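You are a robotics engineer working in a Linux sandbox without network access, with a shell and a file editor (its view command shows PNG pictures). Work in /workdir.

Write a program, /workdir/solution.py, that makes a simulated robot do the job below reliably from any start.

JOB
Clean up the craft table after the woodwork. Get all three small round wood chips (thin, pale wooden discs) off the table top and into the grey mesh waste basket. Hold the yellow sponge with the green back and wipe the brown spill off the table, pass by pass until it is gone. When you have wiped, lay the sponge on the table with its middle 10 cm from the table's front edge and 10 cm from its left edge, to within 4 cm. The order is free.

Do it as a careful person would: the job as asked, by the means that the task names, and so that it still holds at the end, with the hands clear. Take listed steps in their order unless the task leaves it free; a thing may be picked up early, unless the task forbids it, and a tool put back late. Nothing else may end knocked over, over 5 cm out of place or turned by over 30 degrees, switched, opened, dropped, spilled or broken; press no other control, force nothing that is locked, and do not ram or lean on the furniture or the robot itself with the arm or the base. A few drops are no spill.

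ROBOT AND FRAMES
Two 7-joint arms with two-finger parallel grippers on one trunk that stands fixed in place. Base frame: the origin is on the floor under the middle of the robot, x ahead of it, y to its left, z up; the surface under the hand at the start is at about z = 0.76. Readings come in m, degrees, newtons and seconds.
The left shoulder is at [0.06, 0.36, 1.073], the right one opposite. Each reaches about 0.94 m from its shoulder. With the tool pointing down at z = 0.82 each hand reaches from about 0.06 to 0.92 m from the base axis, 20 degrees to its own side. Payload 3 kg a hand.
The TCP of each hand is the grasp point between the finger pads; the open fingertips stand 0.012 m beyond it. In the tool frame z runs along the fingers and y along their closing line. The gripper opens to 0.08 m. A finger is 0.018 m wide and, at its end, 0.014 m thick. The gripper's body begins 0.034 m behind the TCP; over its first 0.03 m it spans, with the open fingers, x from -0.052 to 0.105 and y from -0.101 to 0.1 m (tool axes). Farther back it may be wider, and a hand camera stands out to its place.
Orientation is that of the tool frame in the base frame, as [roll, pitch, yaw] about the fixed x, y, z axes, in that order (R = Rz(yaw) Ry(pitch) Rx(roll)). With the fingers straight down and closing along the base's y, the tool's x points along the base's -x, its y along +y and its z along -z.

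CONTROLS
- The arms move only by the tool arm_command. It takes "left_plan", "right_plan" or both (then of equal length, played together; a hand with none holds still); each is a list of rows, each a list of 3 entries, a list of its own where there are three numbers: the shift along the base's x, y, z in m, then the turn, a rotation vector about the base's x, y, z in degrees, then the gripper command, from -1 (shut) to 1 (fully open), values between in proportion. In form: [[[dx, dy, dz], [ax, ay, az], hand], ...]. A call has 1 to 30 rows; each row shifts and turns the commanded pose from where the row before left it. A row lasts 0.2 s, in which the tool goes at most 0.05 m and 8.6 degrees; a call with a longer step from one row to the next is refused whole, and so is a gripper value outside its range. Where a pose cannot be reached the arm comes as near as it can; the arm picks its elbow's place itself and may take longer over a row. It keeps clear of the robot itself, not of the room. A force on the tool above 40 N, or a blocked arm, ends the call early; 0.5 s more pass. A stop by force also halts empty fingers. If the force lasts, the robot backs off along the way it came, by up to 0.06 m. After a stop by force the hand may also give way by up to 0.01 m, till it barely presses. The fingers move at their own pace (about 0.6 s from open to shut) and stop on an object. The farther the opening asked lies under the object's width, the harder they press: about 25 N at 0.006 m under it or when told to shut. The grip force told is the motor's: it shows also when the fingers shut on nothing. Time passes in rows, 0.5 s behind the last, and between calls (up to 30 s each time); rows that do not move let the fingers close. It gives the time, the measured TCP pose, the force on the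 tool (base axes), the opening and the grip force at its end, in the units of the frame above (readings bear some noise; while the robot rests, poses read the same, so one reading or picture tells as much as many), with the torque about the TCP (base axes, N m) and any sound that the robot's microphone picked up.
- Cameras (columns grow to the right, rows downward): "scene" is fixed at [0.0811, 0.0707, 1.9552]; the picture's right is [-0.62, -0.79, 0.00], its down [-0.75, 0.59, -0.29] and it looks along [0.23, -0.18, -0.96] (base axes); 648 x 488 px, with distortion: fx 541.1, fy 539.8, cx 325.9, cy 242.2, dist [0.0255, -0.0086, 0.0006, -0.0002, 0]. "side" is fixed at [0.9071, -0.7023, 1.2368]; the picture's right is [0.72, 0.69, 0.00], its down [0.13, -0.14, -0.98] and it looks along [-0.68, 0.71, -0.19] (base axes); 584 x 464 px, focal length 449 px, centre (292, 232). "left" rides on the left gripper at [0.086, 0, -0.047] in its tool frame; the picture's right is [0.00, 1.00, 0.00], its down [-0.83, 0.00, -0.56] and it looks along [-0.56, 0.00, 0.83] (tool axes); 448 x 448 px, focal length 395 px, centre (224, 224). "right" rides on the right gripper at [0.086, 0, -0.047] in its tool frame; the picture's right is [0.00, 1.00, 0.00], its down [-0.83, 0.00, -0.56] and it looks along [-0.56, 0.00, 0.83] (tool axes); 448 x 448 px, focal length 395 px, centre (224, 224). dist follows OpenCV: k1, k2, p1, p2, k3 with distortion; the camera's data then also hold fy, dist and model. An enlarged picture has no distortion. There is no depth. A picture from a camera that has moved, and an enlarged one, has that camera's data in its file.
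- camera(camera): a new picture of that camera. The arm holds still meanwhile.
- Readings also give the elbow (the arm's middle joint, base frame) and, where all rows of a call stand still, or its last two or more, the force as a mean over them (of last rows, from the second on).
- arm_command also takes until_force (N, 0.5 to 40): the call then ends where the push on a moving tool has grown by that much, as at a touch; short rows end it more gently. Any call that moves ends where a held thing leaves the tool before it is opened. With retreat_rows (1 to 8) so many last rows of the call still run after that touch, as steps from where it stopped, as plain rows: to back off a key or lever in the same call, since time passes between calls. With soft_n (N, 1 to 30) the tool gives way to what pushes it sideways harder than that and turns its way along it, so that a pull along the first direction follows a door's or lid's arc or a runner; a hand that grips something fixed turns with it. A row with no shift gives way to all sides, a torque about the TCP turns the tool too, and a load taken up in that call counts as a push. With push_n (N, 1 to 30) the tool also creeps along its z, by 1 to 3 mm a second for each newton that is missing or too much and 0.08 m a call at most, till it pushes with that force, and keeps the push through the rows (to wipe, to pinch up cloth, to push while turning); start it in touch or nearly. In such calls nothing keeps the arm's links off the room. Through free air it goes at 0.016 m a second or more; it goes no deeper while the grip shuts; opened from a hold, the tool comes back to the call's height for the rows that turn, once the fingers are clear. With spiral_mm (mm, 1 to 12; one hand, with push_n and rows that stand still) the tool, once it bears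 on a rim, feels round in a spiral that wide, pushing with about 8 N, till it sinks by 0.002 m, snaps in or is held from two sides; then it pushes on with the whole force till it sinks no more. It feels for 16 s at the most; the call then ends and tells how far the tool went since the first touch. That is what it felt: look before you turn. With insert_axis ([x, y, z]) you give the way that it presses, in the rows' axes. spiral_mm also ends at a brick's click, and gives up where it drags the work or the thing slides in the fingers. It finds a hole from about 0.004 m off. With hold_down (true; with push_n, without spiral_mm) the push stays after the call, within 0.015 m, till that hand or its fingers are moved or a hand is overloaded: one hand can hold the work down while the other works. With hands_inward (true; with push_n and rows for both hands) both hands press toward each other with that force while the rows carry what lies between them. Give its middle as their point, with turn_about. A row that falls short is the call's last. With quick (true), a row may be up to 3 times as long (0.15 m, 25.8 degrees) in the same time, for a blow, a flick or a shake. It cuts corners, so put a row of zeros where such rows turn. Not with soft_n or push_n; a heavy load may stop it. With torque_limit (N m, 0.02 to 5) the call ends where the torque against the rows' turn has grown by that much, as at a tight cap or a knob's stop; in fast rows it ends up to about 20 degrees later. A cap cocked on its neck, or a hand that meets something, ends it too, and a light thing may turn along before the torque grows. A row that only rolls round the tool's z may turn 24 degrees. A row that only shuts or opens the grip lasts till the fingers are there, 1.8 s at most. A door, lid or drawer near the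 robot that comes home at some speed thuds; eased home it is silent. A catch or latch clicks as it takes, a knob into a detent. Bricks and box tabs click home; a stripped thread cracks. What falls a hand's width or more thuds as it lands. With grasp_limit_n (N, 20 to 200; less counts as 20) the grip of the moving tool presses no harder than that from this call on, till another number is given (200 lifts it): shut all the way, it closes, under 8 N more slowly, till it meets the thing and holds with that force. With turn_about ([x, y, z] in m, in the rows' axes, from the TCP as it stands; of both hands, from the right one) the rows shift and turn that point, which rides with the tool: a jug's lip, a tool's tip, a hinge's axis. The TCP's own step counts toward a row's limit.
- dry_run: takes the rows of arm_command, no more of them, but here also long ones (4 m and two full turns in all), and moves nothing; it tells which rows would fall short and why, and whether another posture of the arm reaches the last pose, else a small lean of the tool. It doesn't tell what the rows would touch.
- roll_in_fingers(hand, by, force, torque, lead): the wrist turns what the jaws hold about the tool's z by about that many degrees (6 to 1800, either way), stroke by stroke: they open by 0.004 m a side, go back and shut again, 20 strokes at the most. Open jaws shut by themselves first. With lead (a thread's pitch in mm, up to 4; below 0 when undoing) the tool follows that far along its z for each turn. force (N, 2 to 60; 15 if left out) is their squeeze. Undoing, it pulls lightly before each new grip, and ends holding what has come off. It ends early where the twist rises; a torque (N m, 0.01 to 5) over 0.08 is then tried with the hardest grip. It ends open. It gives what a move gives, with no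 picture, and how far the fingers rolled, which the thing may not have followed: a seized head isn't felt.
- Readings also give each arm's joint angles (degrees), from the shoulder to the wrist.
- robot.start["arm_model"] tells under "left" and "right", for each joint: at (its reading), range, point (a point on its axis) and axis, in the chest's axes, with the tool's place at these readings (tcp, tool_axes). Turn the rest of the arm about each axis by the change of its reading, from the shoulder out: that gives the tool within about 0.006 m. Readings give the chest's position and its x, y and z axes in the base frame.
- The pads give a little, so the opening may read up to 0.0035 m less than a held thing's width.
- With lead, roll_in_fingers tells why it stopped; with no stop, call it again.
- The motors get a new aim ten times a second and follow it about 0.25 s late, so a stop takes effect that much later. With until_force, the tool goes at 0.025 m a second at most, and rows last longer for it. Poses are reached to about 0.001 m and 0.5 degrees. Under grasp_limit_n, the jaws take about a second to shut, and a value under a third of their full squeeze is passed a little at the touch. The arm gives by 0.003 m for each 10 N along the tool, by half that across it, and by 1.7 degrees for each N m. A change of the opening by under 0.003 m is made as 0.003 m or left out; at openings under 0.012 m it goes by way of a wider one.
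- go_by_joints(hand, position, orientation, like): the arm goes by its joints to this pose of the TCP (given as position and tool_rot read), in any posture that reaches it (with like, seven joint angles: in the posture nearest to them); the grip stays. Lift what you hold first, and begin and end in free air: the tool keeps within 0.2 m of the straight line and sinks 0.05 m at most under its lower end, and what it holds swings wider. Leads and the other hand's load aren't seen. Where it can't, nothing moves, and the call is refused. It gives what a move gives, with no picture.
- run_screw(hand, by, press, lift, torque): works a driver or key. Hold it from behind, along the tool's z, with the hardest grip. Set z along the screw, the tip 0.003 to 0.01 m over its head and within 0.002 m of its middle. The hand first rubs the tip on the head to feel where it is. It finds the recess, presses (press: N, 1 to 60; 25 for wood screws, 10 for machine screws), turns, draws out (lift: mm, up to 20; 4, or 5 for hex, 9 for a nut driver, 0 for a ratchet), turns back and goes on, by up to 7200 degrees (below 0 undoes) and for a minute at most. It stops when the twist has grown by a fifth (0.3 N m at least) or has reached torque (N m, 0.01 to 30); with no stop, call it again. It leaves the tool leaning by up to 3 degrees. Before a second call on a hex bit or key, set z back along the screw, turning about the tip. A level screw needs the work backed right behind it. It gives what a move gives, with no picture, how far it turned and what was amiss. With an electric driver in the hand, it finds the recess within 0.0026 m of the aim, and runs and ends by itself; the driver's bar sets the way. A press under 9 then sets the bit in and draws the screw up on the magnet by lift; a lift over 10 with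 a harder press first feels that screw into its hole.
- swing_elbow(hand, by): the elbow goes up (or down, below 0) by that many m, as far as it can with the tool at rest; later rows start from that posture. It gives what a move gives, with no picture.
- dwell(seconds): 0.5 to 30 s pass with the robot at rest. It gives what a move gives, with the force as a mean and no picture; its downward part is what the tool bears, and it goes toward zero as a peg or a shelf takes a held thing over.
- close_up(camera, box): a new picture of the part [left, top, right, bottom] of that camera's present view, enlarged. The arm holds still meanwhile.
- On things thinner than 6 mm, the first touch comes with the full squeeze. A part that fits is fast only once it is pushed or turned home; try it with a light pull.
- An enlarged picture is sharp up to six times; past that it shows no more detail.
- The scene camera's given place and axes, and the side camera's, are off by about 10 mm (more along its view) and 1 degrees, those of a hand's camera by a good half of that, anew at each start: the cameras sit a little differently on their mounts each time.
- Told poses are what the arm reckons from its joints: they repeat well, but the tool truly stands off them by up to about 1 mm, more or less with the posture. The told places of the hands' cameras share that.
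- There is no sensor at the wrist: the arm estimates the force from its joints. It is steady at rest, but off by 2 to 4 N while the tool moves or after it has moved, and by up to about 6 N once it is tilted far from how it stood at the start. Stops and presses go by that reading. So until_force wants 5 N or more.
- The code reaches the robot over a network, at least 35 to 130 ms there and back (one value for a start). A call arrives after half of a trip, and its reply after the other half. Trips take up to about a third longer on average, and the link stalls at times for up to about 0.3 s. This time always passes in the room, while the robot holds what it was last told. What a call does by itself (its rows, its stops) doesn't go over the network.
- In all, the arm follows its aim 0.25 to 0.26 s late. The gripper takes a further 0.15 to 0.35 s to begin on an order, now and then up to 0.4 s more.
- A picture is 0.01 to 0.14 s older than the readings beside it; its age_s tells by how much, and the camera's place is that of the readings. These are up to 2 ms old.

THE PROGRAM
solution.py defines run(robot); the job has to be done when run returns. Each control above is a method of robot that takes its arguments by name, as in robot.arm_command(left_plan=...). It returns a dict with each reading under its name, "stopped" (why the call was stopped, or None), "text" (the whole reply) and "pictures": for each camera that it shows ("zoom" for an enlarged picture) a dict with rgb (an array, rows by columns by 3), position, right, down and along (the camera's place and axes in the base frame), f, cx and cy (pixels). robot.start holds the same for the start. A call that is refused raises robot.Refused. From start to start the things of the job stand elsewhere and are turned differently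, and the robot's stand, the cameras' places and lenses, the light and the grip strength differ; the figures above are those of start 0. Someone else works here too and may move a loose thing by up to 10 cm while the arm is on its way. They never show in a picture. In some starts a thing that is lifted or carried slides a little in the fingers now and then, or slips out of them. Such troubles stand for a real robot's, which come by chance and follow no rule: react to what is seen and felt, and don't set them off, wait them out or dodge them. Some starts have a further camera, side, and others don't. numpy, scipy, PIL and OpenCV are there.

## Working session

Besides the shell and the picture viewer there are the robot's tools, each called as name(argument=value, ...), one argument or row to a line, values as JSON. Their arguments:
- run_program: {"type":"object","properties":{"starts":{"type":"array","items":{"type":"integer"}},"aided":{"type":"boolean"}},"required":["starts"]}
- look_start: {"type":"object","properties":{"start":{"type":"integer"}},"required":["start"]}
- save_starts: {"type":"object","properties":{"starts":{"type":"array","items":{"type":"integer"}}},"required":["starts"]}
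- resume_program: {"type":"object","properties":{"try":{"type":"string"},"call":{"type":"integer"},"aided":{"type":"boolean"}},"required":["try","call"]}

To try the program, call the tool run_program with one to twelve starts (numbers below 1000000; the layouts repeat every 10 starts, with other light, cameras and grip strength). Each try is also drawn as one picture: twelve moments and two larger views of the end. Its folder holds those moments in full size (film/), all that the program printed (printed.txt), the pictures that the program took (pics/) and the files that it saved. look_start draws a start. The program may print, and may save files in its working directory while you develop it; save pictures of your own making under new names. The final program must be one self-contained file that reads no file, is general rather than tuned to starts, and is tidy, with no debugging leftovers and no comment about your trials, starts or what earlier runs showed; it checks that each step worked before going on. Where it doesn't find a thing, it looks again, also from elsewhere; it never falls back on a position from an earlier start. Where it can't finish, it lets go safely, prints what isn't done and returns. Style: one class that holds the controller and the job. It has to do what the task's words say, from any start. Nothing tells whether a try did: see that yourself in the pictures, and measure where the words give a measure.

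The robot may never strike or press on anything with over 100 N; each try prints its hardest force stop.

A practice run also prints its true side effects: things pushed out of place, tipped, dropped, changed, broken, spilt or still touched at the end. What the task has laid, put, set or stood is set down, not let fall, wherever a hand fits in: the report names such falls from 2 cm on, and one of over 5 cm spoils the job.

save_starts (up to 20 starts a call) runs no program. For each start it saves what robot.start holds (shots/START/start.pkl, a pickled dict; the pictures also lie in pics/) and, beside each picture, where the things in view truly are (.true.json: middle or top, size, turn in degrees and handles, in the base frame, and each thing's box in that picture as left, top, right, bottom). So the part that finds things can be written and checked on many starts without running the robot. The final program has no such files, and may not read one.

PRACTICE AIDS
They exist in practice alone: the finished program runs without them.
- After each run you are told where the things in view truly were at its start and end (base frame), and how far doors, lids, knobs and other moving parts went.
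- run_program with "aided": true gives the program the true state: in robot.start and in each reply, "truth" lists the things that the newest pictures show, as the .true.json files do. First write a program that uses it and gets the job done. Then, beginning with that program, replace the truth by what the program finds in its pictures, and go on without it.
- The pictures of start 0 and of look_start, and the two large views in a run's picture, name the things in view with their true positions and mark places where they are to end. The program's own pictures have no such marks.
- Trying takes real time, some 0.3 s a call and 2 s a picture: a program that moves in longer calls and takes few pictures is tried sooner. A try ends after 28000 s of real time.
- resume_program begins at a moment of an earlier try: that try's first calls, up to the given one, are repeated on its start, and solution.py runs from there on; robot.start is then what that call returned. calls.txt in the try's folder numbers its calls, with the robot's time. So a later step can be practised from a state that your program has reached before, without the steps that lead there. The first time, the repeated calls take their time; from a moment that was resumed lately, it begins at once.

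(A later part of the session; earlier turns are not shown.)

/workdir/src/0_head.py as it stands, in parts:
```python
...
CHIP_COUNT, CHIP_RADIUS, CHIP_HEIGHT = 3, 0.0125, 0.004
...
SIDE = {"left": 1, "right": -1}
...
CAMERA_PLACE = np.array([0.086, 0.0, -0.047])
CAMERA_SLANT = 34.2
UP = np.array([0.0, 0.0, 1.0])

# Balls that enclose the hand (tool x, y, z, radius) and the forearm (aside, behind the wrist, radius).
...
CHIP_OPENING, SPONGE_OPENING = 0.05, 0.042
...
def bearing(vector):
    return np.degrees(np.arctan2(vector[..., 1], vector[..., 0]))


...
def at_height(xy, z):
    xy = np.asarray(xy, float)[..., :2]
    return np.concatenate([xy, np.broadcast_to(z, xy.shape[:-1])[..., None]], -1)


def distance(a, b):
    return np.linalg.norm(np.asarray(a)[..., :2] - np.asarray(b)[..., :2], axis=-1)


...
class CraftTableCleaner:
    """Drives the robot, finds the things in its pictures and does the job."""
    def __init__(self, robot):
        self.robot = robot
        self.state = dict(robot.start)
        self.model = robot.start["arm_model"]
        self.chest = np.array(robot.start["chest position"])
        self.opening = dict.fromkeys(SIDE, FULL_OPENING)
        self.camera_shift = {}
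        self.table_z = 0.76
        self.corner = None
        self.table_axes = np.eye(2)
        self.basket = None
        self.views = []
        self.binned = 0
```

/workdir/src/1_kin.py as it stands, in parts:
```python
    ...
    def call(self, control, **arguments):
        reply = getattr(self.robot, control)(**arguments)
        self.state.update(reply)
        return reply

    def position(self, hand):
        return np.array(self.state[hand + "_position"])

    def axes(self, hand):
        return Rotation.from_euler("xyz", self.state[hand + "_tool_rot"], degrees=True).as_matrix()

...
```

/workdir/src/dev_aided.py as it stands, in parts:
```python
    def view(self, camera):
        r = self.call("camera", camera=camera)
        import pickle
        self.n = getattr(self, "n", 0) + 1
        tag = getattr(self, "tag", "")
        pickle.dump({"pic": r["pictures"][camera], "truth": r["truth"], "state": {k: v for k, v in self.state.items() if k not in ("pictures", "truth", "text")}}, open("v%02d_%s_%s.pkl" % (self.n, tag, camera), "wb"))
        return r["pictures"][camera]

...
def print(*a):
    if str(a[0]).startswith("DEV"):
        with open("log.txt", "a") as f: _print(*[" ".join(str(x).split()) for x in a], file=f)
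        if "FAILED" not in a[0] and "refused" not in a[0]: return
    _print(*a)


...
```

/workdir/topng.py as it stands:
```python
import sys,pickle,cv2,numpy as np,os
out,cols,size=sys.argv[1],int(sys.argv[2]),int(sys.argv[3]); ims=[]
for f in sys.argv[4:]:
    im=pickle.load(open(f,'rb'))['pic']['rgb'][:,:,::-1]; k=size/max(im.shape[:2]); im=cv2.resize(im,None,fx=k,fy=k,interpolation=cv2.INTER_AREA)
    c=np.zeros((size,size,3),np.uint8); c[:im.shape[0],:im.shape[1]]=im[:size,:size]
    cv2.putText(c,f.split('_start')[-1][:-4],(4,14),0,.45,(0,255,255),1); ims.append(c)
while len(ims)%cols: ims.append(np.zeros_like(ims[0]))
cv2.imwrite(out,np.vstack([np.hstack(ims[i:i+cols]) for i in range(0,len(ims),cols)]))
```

View /workdir/m.png

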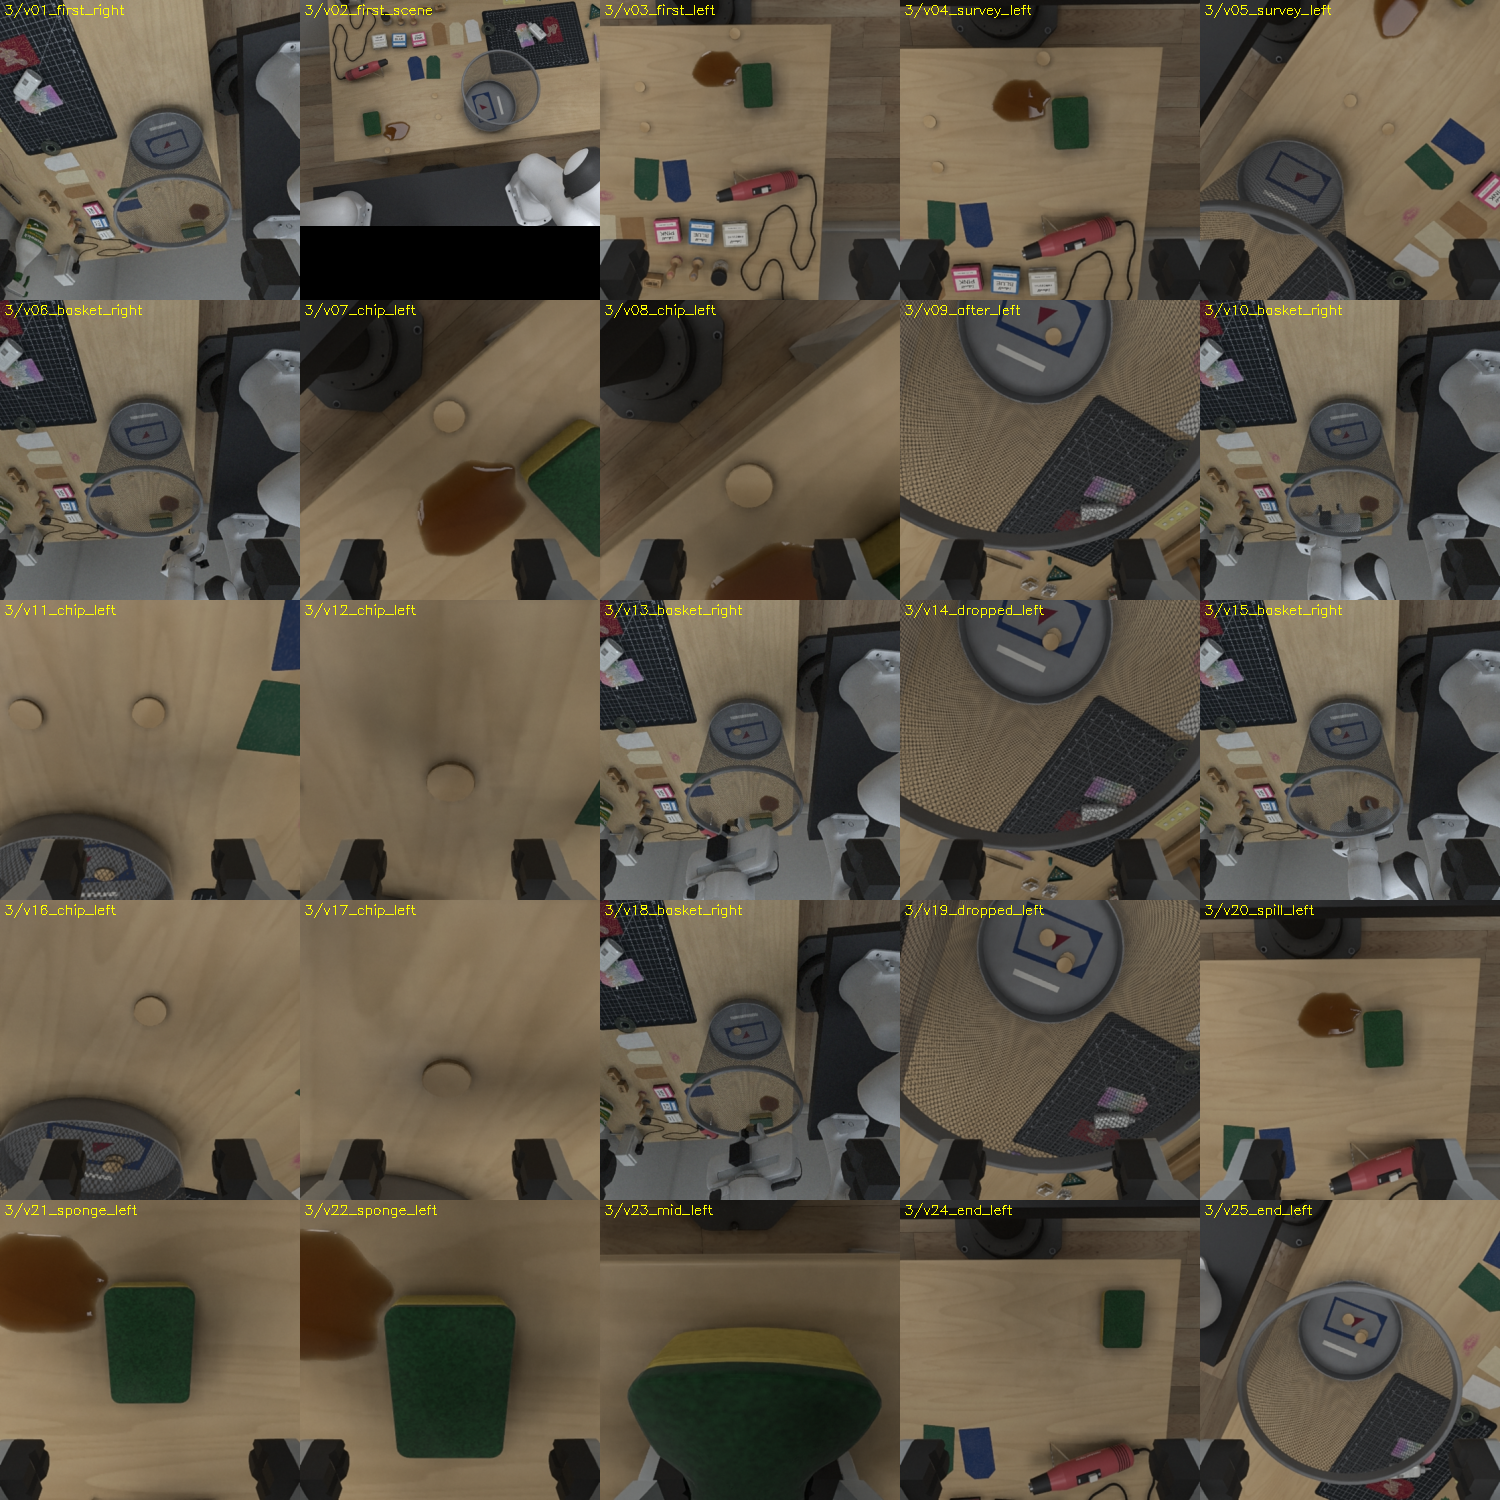

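```bash
cd /workdir; python topng.py m.png 5 300 $(ls runs/00[45]_start*/v03*.pkl) $(ls runs/00[45]_start*/v01*.pkl)
```

```text
(no output)
```

View /workdir/m.png

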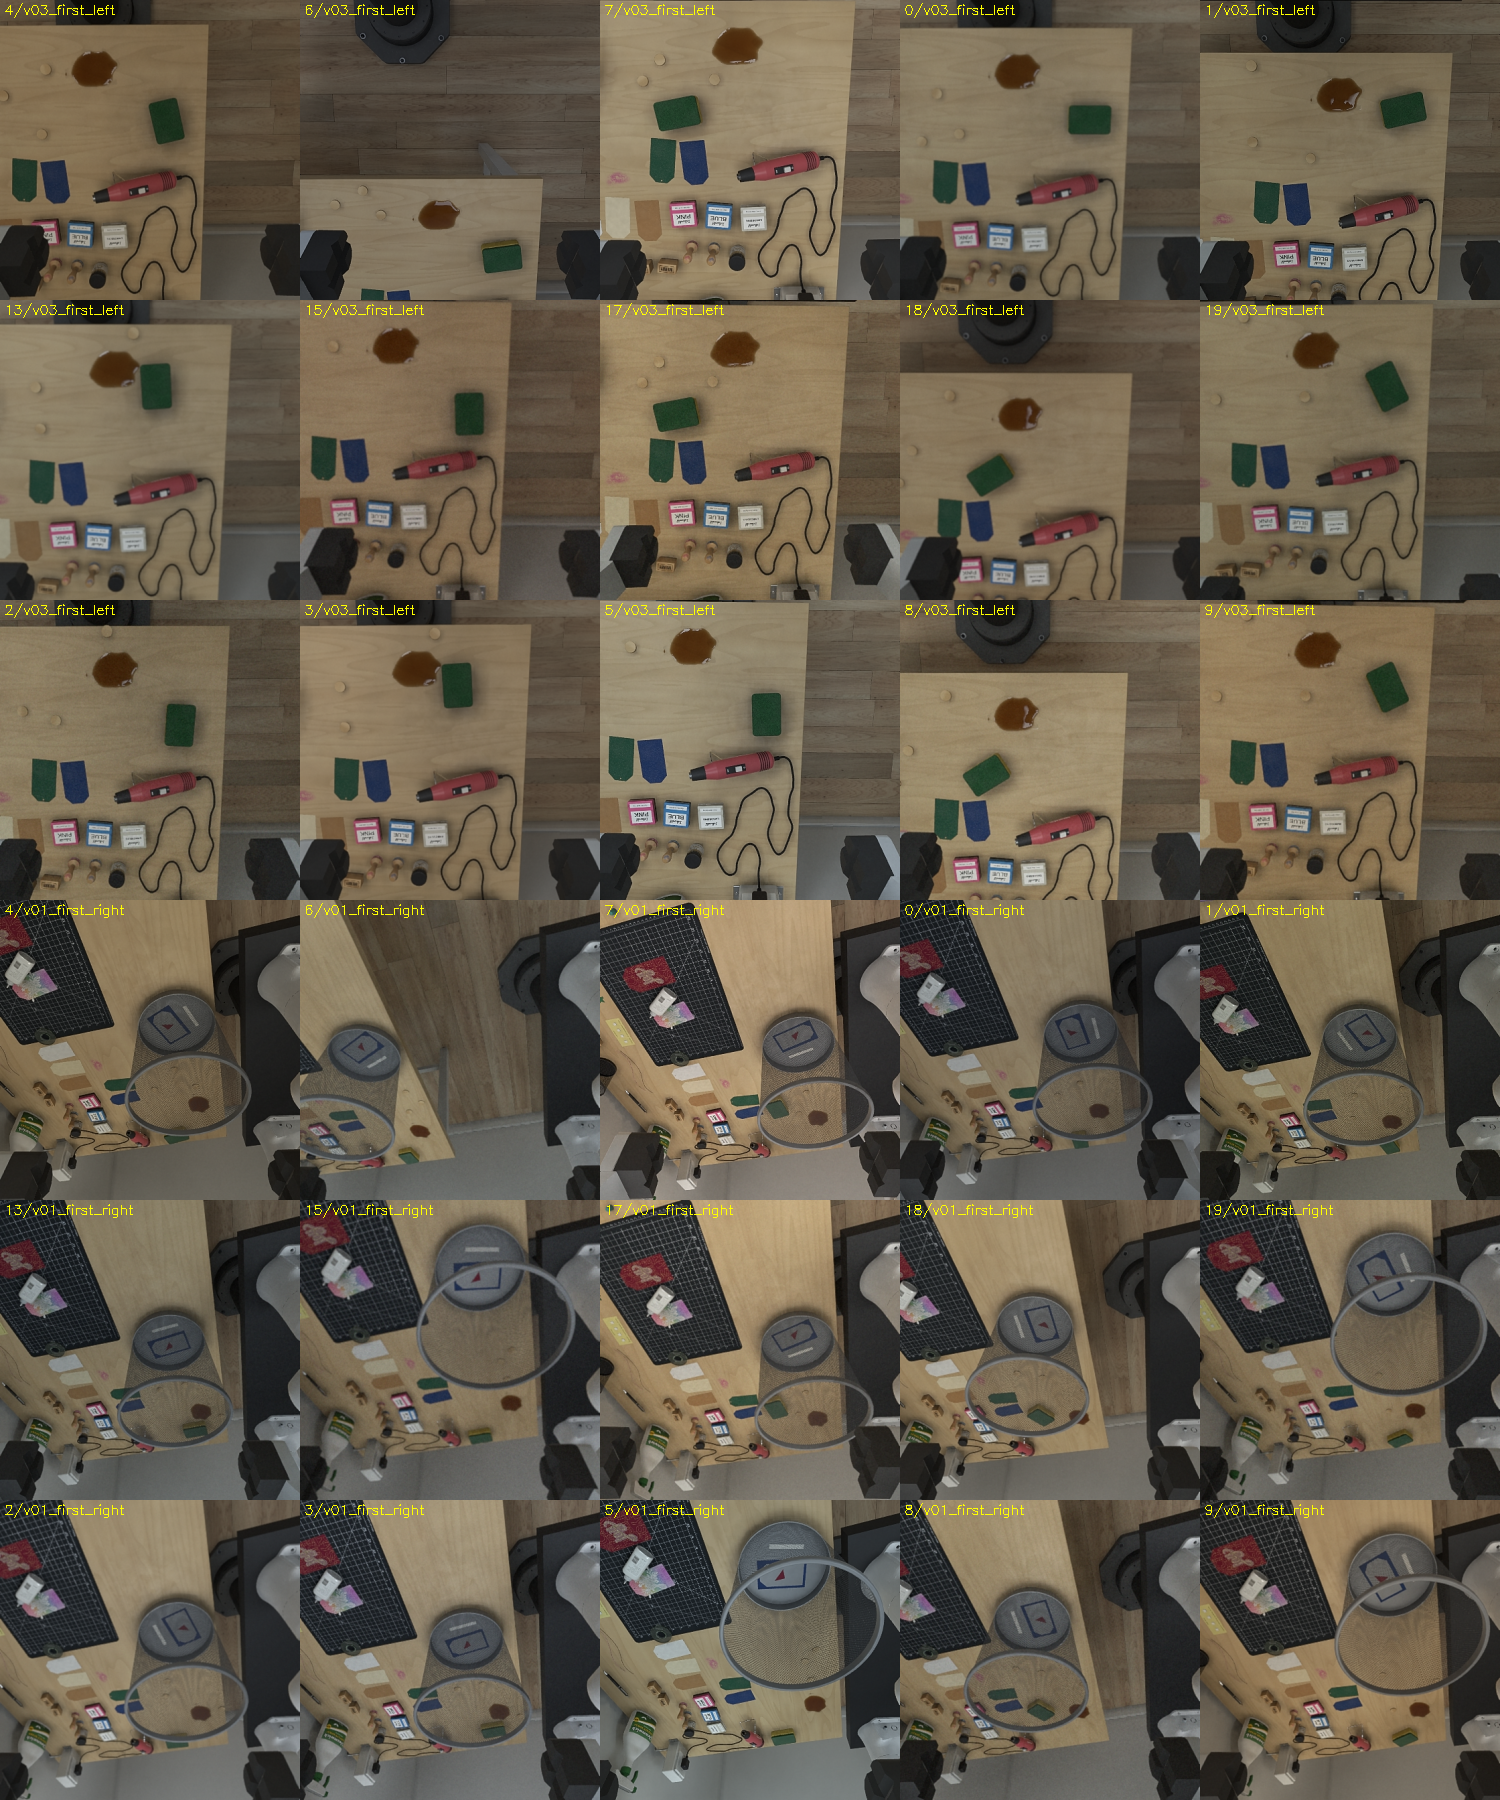

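```bash
cd /workdir; cat > ds.py <<'EOF'
import glob,pickle,numpy as np,sys,importlib.util,os,cv2
CORNER=[(.25,.4),(.3,.45),(.25,.4),(.25,.4),(.25,.35),(.2,.35),(.6,.45),(.2,.45),(.35,.4),(.2,.4)]
def runs(pat='runs/00[45]_start*'): return sorted(glob.glob(pat),key=lambda r:int(r.split('start')[1]))
def num(r): return int(r.split('start')[1].split('/')[0])
def load(r,tag='*'): return [dict(pickle.load(open(f,'rb')),f=f) for f in sorted(glob.glob(r+'/v*_'+tag+'.pkl'))]
def things(d,name): return [t for t in d['truth'] if t['name']==name]
def module(parts=('0_head','1_kin','2_vision','3_job')):
    src=''.join(open('/workdir/src/%s.py'%p).read() for p in parts)
    import types; m=types.ModuleType('sol'); exec(compile(src,'sol','exec'),m.__dict__); return m
class Fake:
    class Refused(Exception): pass
    def __init__(s,d): s.start=dict(d['state']); s.d=d
    def camera(s,camera): return dict(s.d['state'],pictures={camera:s.d['pic']})
def show(c,d,opening=None):
    cam=d['f'].split('_')[-1][:-4]; c.robot.d=d
    if cam!='scene':
        w=d['state'][cam+'_grip_width']; c.opening[cam]=0.05 if abs(w-.05)<.002 else (0.08 if w>.07 else 0.0)
    return c.view(cam)
EOF
python - <<'EOF'
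import sys; sys.path.insert(0,'/workdir')
from ds import *
ims=[]
for r in runs():
    D=load(r,'chip_left')[:2]
    print(num(r),[d['state']['left_grip_width'] for d in load(r,'chip_left')])
    mx=np.max([d['pic']['rgb'] for d in D],0)[330:]
    ims.append(cv2.resize(mx[:,:,::-1],None,fx=1.2,fy=1.2))
cv2.imwrite('m.png',np.vstack([np.hstack(ims[i:i+3]) for i in range(0,15,3)]))
EOF
```

```text
0 [0.05, 0.05, 0.0496, 0.0496, 0.0496, 0.0496]
1 [0.0499, 0.0499, 0.0502, 0.0502, 0.0506, 0.0506]
2 [0.0501, 0.0501, 0.0497, 0.0497, 0.0504, 0.0504]
3 [0.05, 0.05, 0.05, 0.05, 0.0503, 0.0503]
4 [0.05, 0.05, 0.0496, 0.0496, 0.0496, 0.0496]
5 [0.05, 0.05, 0.0496, 0.0496, 0.0503, 0.0503]
6 [0.05, 0.05, 0.0494, 0.0494, 0.0505, 0.0505]
7 [0.05, 0.05, 0.0496, 0.0496, 0.0496, 0.0496]
8 [0.0501, 0.0501, 0.0498, 0.0498, 0.0496, 0.0496]
9 [0.05, 0.05, 0.0504, 0.0504, 0.0496, 0.0496]
13 [0.0499, 0.0499, 0.0506, 0.0506, 0.0506, 0.0506, 0.0506, 0.0506]
15 [0.05, 0.05, 0.0504, 0.0504, 0.0504, 0.0504]
17 [0.05, 0.05, 0.0496, 0.0496, 0.0496, 0.0496]
18 [0.0499, 0.0499, 0.0506, 0.0506, 0.0499, 0.0499]
19 [0.0502, 0.0502, 0.0502, 0.0502, 0.0505, 0.0505, 0.0498, 0.0498]
```

View /workdir/m.png

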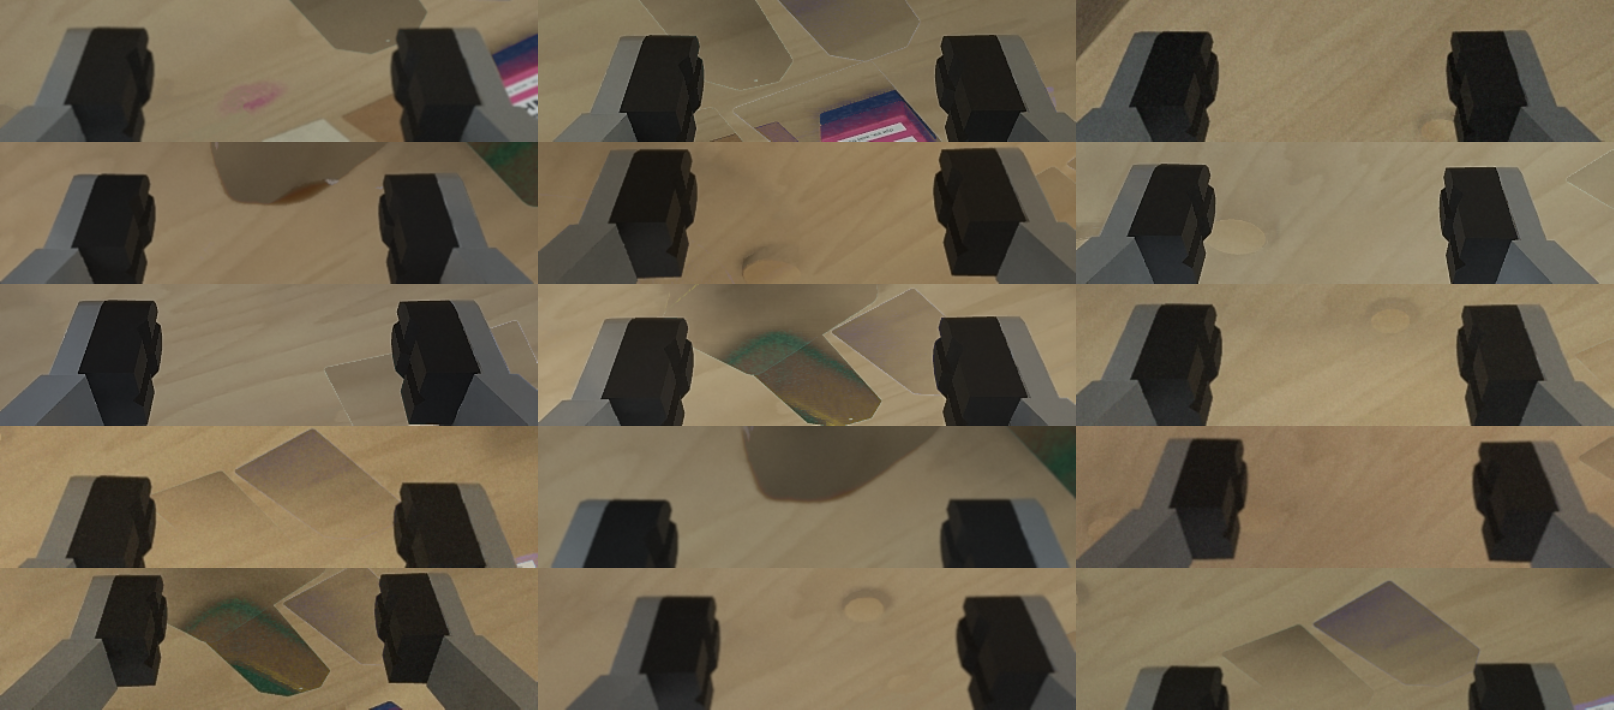

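```bash
cd /workdir; cat > src/2_vision.py <<'EOF'

    # ---------------------------------------------------------------- pictures

    def view(self, camera):
        """A new picture. That of a hand's camera has its place put right and the fingers masked."""
        view = dict(self.call("camera", camera=camera)["pictures"][camera])
        view["rgb"] = np.float32(view["rgb"]) + 1
        view["basis"] = np.array([view["right"], view["down"], view["along"]])
        view["clear"] = np.ones(view["rgb"].shape[:2], np.float32)
        if camera in SIDE:
            if self.opening[camera] == CHIP_OPENING:
                self.calibrate(camera, view)
            view["position"] = view["position"] + self.camera_shift.get(camera, np.zeros(3)) @ view["basis"]
            gap = self.state[camera + "_grip_width"] / 2 - 0.003
            corners = self.position(camera) + [(0.009, -gap, 0.015), (0.009, gap, 0.015)] @ self.axes(camera).T
            (left, top), (right, _) = self.project(view, corners).astype(int)
            top -= 0 if camera in self.camera_shift else 30
            view["clear"][top:, :max(left, 0)] = view["clear"][top:, right:] = 0
        view["wood"] = self.wood_colour(view["rgb"])
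        return view

    def calibrate(self, hand, view):
        """Find how far a hand's camera sits off its told place from the corners of the dark finger pads."""
        self.backdrop[hand] = np.maximum(self.backdrop.get(hand, 0), cv2.GaussianBlur(view["rgb"][..., 0], (0, 0), 1))
        backdrop = self.backdrop[hand]
        dark = ndimage.binary_opening(backdrop < 0.5 * np.median(backdrop), np.ones((5, 5)))
        labels = ndimage.label(dark)[0]
        corners = []
        for columns, inner in ((slice(50, 170), np.max), (slice(280, 400), np.min)):
            counts = np.bincount(labels[400:, columns].ravel(), minlength=2)[1:]
            pad = labels == 1 + np.argmax(counts)
            top = np.argmax(pad.sum(1) > 20)
            if counts.max() < 200 or top < 300:
                return
            corners.append((inner(np.nonzero(pad[top + 3:top + 9])[1]), top))
        (left, left_top), (right, right_top) = corners
        depth = view["f"] * (self.state[hand + "_grip_width"] + PAD_INSET) / (right - left)
        seen = depth * np.array([((left + right + 1) / 2 - view["cx"]) / view["f"],
                                 ((left_top + right_top) / 2 - view["cy"]) / view["f"], 1])
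        shift = view["basis"] @ (self.position(hand) + self.axes(hand) @ PAD_CORNER - view["position"]) - seen
        if abs(left_top - right_top) < 12 and np.linalg.norm(shift) < 0.025:
            self.camera_shift[hand] = shift

    @staticmethod
    def project(view, points):
        """Column and row of points in a picture."""
        local = (np.asarray(points) - view["position"]) @ view["basis"].T
        flat = local[..., :2] / np.maximum(local[..., 2:], 1e-3)
        square = np.minimum(np.sum(flat ** 2, -1, keepdims=True), 1)
        k1, k2 = view.get("dist", (0, 0))[:2]
        return flat * (1 + k1 * square + k2 * square ** 2) * [view["f"], view.get("fy", view["f"])] + [
            view["cx"] - 0.5, view["cy"] - 0.5]

    @staticmethod
    def wood_colour(rgb):
        """The colour of the well lit table top in a picture."""
        red, green, blue = cv2.blur(rgb, (5, 5))[::4, ::4].reshape(-1, 3).T
        woody = (red > 0.98 * green) & (red < 1.45 * green) & (blue > 0.5 * green) & (blue < 0.9 * green)
        warmth = np.where(woody, red + green - 2 * blue, 0)
        return np.median(np.stack([red, green, blue], 1)[warmth >= np.percentile(warmth, 90)], 0)

    def flatten(self, view, low, high, height, step):
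        """The picture as a map of the level `height` above the table: places, colours, and where it shows."""
        places = np.stack(np.meshgrid(*[np.arange(a, b, step) for a, b in zip(low, high)], indexing="ij"), -1)
        pixels = np.float32(self.project(view, at_height(places, self.table_z + height)))
        finer = step * view["f"] / np.linalg.norm(at_height(places.mean((0, 1)), self.table_z + height) - view["position"])
        rgb = cv2.GaussianBlur(view["rgb"], (0, 0), max(0.3, 0.45 * finer))
        rgb = cv2.remap(rgb, pixels, None, cv2.INTER_LINEAR, borderMode=cv2.BORDER_REPLICATE)
        return places, rgb, cv2.remap(view["clear"], pixels, None, cv2.INTER_LINEAR) > 0.99

    @staticmethod
    def tints(view, rgb):
        """How much lighter, redder and bluer than the table top each pixel is (logarithms)."""
        red, green, blue = np.moveaxis(np.log(rgb / view["wood"]), -1, 0)
        return (red + green) / 2, red - green, blue - green

    # ---------------------------------------------------------------- finding chips

    def chip_scores(self, view, low, high, step):
        """For each place, how clearly a plain wooden disc with a darker border lies there."""
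        places, rgb, shown = self.flatten(view, low, high, CHIP_HEIGHT, step)
        light, red, blue = self.tints(view, rgb)
        reach = int((CHIP_RADIUS + 0.005) / step)
        offsets = step * np.stack(np.mgrid[-reach:reach + 1, -reach:reach + 1], -1)
        radius, sector = np.linalg.norm(offsets, axis=-1), (bearing(offsets) // 30).astype(int) % 12
        blur = max(0.0007, 0.9 * np.linalg.norm(at_height(places.mean((0, 1)), self.table_z) - view["position"]) / view["f"])

        def mean(image, weights):
            return cv2.filter2D(np.float32(image), -1, np.float32(weights / weights.sum()))

        inner, outer = (np.exp(-0.5 * ((radius - CHIP_RADIUS - way * 1.3 * blur) / (0.8 * blur)) ** 2) for way in (-1, 1))
        steps = np.sort([mean(light, inner * (sector == k)) - mean(light, outer * (sector == k)) for k in range(12)], 0)
        score = steps[:4].mean(0) + 0.5 * steps[4:9].mean(0)
        disc = radius < CHIP_RADIUS - 1.5 * blur
        wooden = (np.abs(mean(red, disc)) < 0.12) & (np.abs(mean(blue, disc)) < 0.2) & (mean(light, disc) > -0.8)
        return places, np.where(wooden & (mean(shown, radius < CHIP_RADIUS + 0.002) > 0.99), score, -1), steps
EOF
python - <<'EOF'
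import re
s=open('/workdir/src/0_head.py').read()
s=s.replace("CAMERA_SLANT = 34.2\n","CAMERA_SLANT = 34.2\nPAD_CORNER, PAD_INSET = np.array([0.009, 0.0, 0.012]), 0.0\n")
s=s.replace("        self.camera_shift = {}\n","        self.backdrop = {}\n        self.camera_shift = {}\n")
open('/workdir/src/0_head.py','w').write(s)
EOF
cat > e1.py <<'EOF'
from ds import *
m=module(); E=[]
for r in runs():
    D=load(r,'chip_left'); c=m.CraftTableCleaner(Fake(D[0])); out=[]
    for i,d in enumerate(D):
        v=show(c,d); tcp=c.position('left'); ax=c.axes('left')
        aim=tcp+ax[:,2]*(tcp[2]-.772)/-ax[2,2]
        t=min([np.array(t['centre'][:2]) for t in things(d,'wooden disc')],key=lambda p:m.distance(p,aim))
        P,S,_=c.chip_scores(v,t-.04,t+.04,.0005); k=np.unravel_index(S.argmax(),S.shape)
        e=ax.T@np.r_[P[k]-t,0]*1000; out.append('%5.1f %5.1f (%.3f)'%(e[0],e[1],S[k])); E.append([i%2,*e[:2]])
    print(num(r),(c.camera_shift.get('left',np.zeros(3))*1000).round(1),' | '.join(out))
E=np.array(E)
for k in (0,1): print(k,E[E[:,0]==k,1:].mean(0),E[E[:,0]==k,1:].std(0))
EOF
python e1.py
```

```text
0 [-0.8 -0.2 -0.8]   2.4   1.3 (0.160) |   3.9   0.0 (0.206) |   3.5   0.6 (0.101) |   3.0   0.5 (0.045) |   3.0  -0.0 (0.103) |   3.0  -0.0 (0.096)
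1 [-3.  -3.7 -4.6]  -2.0   2.7 (0.183) |   2.7   0.9 (0.235) |   3.2  -0.1 (0.216) |   3.6   0.1 (0.158) |   2.1   0.2 (0.138) |   2.8   0.2 (0.174)
2 [ 3.7 -3.  -6. ]   3.8  -0.6 (0.227) |   3.8  -0.6 (0.203) |   3.9  -0.1 (0.154) |   3.6  -0.5 (0.162) |   4.6  -0.1 (0.145) |   3.6  -0.3 (0.057)
3 [ 1.6 -4.1 -7.4]   4.1   0.4 (0.219) |   3.4   0.3 (0.247) |   5.0   0.2 (0.123) |   4.0   0.1 (0.097) |   4.9   0.0 (0.138) |   3.1   0.3 (0.031)
4 [-1.3  3.8 -1.2]   4.2  -0.6 (0.187) |   5.0   0.0 (0.169) |   4.6  -0.2 (0.185) |   4.6  -0.2 (0.183) |   4.5  -0.1 (0.128) |   5.0  -0.0 (0.083)
5 [ 4.4 -1.2 -7. ]   4.0   0.0 (0.146) |   3.6  -0.2 (0.067) |   3.6   0.7 (0.187) |   3.6  -0.5 (0.138) |   4.3   0.0 (0.104) |   4.3   0.0 (0.123)
6 [-2.   0.6 -4.5]   3.4   0.0 (0.125) |   3.6   0.5 (0.128) |   2.9  -0.0 (0.204) |   3.2   0.4 (0.172) |   3.9   0.0 (0.166) |   3.6   0.4 (0.113)
7 [-1.9 -1.   0.8]   2.0   2.8 (0.253) |   4.2   0.7 (0.234) |   4.0   0.6 (0.179) |   4.1   1.3 (0.147) |   4.9   0.8 (0.169) |   3.9   0.6 (0.085)
8 [ 2.1 -0.  -2. ]   4.3   0.5 (0.150) |   4.2  -0.2 (0.141) |   4.1   0.0 (0.167) |   4.1   0.1 (0.086) |   5.0   0.2 (0.137) |   4.0   0.1 (0.101)
9 [-2.1 -4.4 -0.1]  -2.3   3.6 (0.160) |   4.3  -0.0 (0.188) |   3.9   1.2 (0.195) |   4.3   0.2 (0.072) |   2.7   1.4 (0.180) |   3.6   0.2 (0.178)
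13 [-1.1 -6.1  7.3]   4.5  -0.7 (0.204) |   4.5   0.1 (0.220) |   6.5  -1.3 (0.106) |   5.0  -0.8 (0.075) |   6.2  -0.5 (0.130) |   4.5  -0.2 (0.022) |   6.7   0.3 (0.158) |   6.0   0.3 (0.189)
15 [-2.6 -0.1 -7.3]   3.8   0.5 (0.154) |   3.3   0.2 (0.077) |   4.2   0.4 (0.190) |   3.8   0.2 (0.187) |   4.6   0.7 (0.111) |   3.6   0.3 (0.135)
17 [ -1.4  -0.8 -17.2]  24.9  -1.1 (0.027) |   4.4  -0.7 (0.227) |   3.0  -1.5 (0.113) |   3.5  -0.4 (0.128) |   3.3  -2.0 (0.128) |   3.2  -1.0 (0.079)
18 [-7.4 -1.3 -1.9]   2.5   0.2 (0.125) |   3.9  -0.5 (0.102) |   4.7  -0.3 (0.159) |   4.2  -0.5 (0.113) |   3.0  -0.9 (0.115) |   3.5  -0.4 (0.080)
19 [ -0.7 -12.8   1.1] -10.5   0.9 (0.179) |   5.0   0.0 (0.170) |   5.3  -0.9 (0.172) |   4.1   0.7 (0.067) |   5.0   0.0 (0.194) |   5.4   0.3 (0.181) |   4.7   0.2 (0.100) |   4.8   0.9 (0.114)
0 [3.93529205 0.19631729] [4.05737586 1.00560955]
1 [3.96436286 0.06668597] [0.68887724 0.46398762]
```

```bash
cd /workdir; sed -i 's/np.array(\[0.009, 0.0, 0.012\]), 0.0/np.array([0.005, 0.0, 0.012]), 0.0/' src/0_head.py; cat > e2.py <<'EOF'
from ds import *
m=module(); ims=[]
for r in runs():
    D=load(r,'chip_left')[:6]; c=m.CraftTableCleaner(Fake(D[0])); row=[]
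    for d in D: show(c,d)
    for i,d in enumerate(D):
        v=show(c,d); tcp=c.position('left'); ax=c.axes('left')
        aim=tcp+ax[:,2]*(tcp[2]-.772)/-ax[2,2]
        t=min([np.array(t['centre'][:2]) for t in things(d,'wooden disc')],key=lambda p:m.distance(p,aim))
        P,rgb,_=c.flatten(v,t-.025,t+.025,.004,.0005); g=np.log(rgb.sum(2)); g=np.clip(128+(g-np.median(g))*300,0,255).astype(np.uint8); row.append(g[:100,:100])
    for d in load(r,'survey_left'):
        v=show(c,d)
        for t in things(d,'wooden disc')[:3]+[None]*(3-len(things(d,'wooden disc'))):
            if t is None: row.append(np.zeros((100,100),np.uint8)); continue
            t=np.array(t['centre'][:2])
            P,rgb,_=c.flatten(v,t-.025,t+.025,.004,.0005); g=np.log(rgb.sum(2)); g=np.clip(128+(g-np.median(g))*300,0,255).astype(np.uint8); row.append(g[:100,:100])
    ims.append(np.hstack(row))
cv2.imwrite('m.png',np.vstack(ims))
EOF
python e2.py
```

```text
(no output)
```

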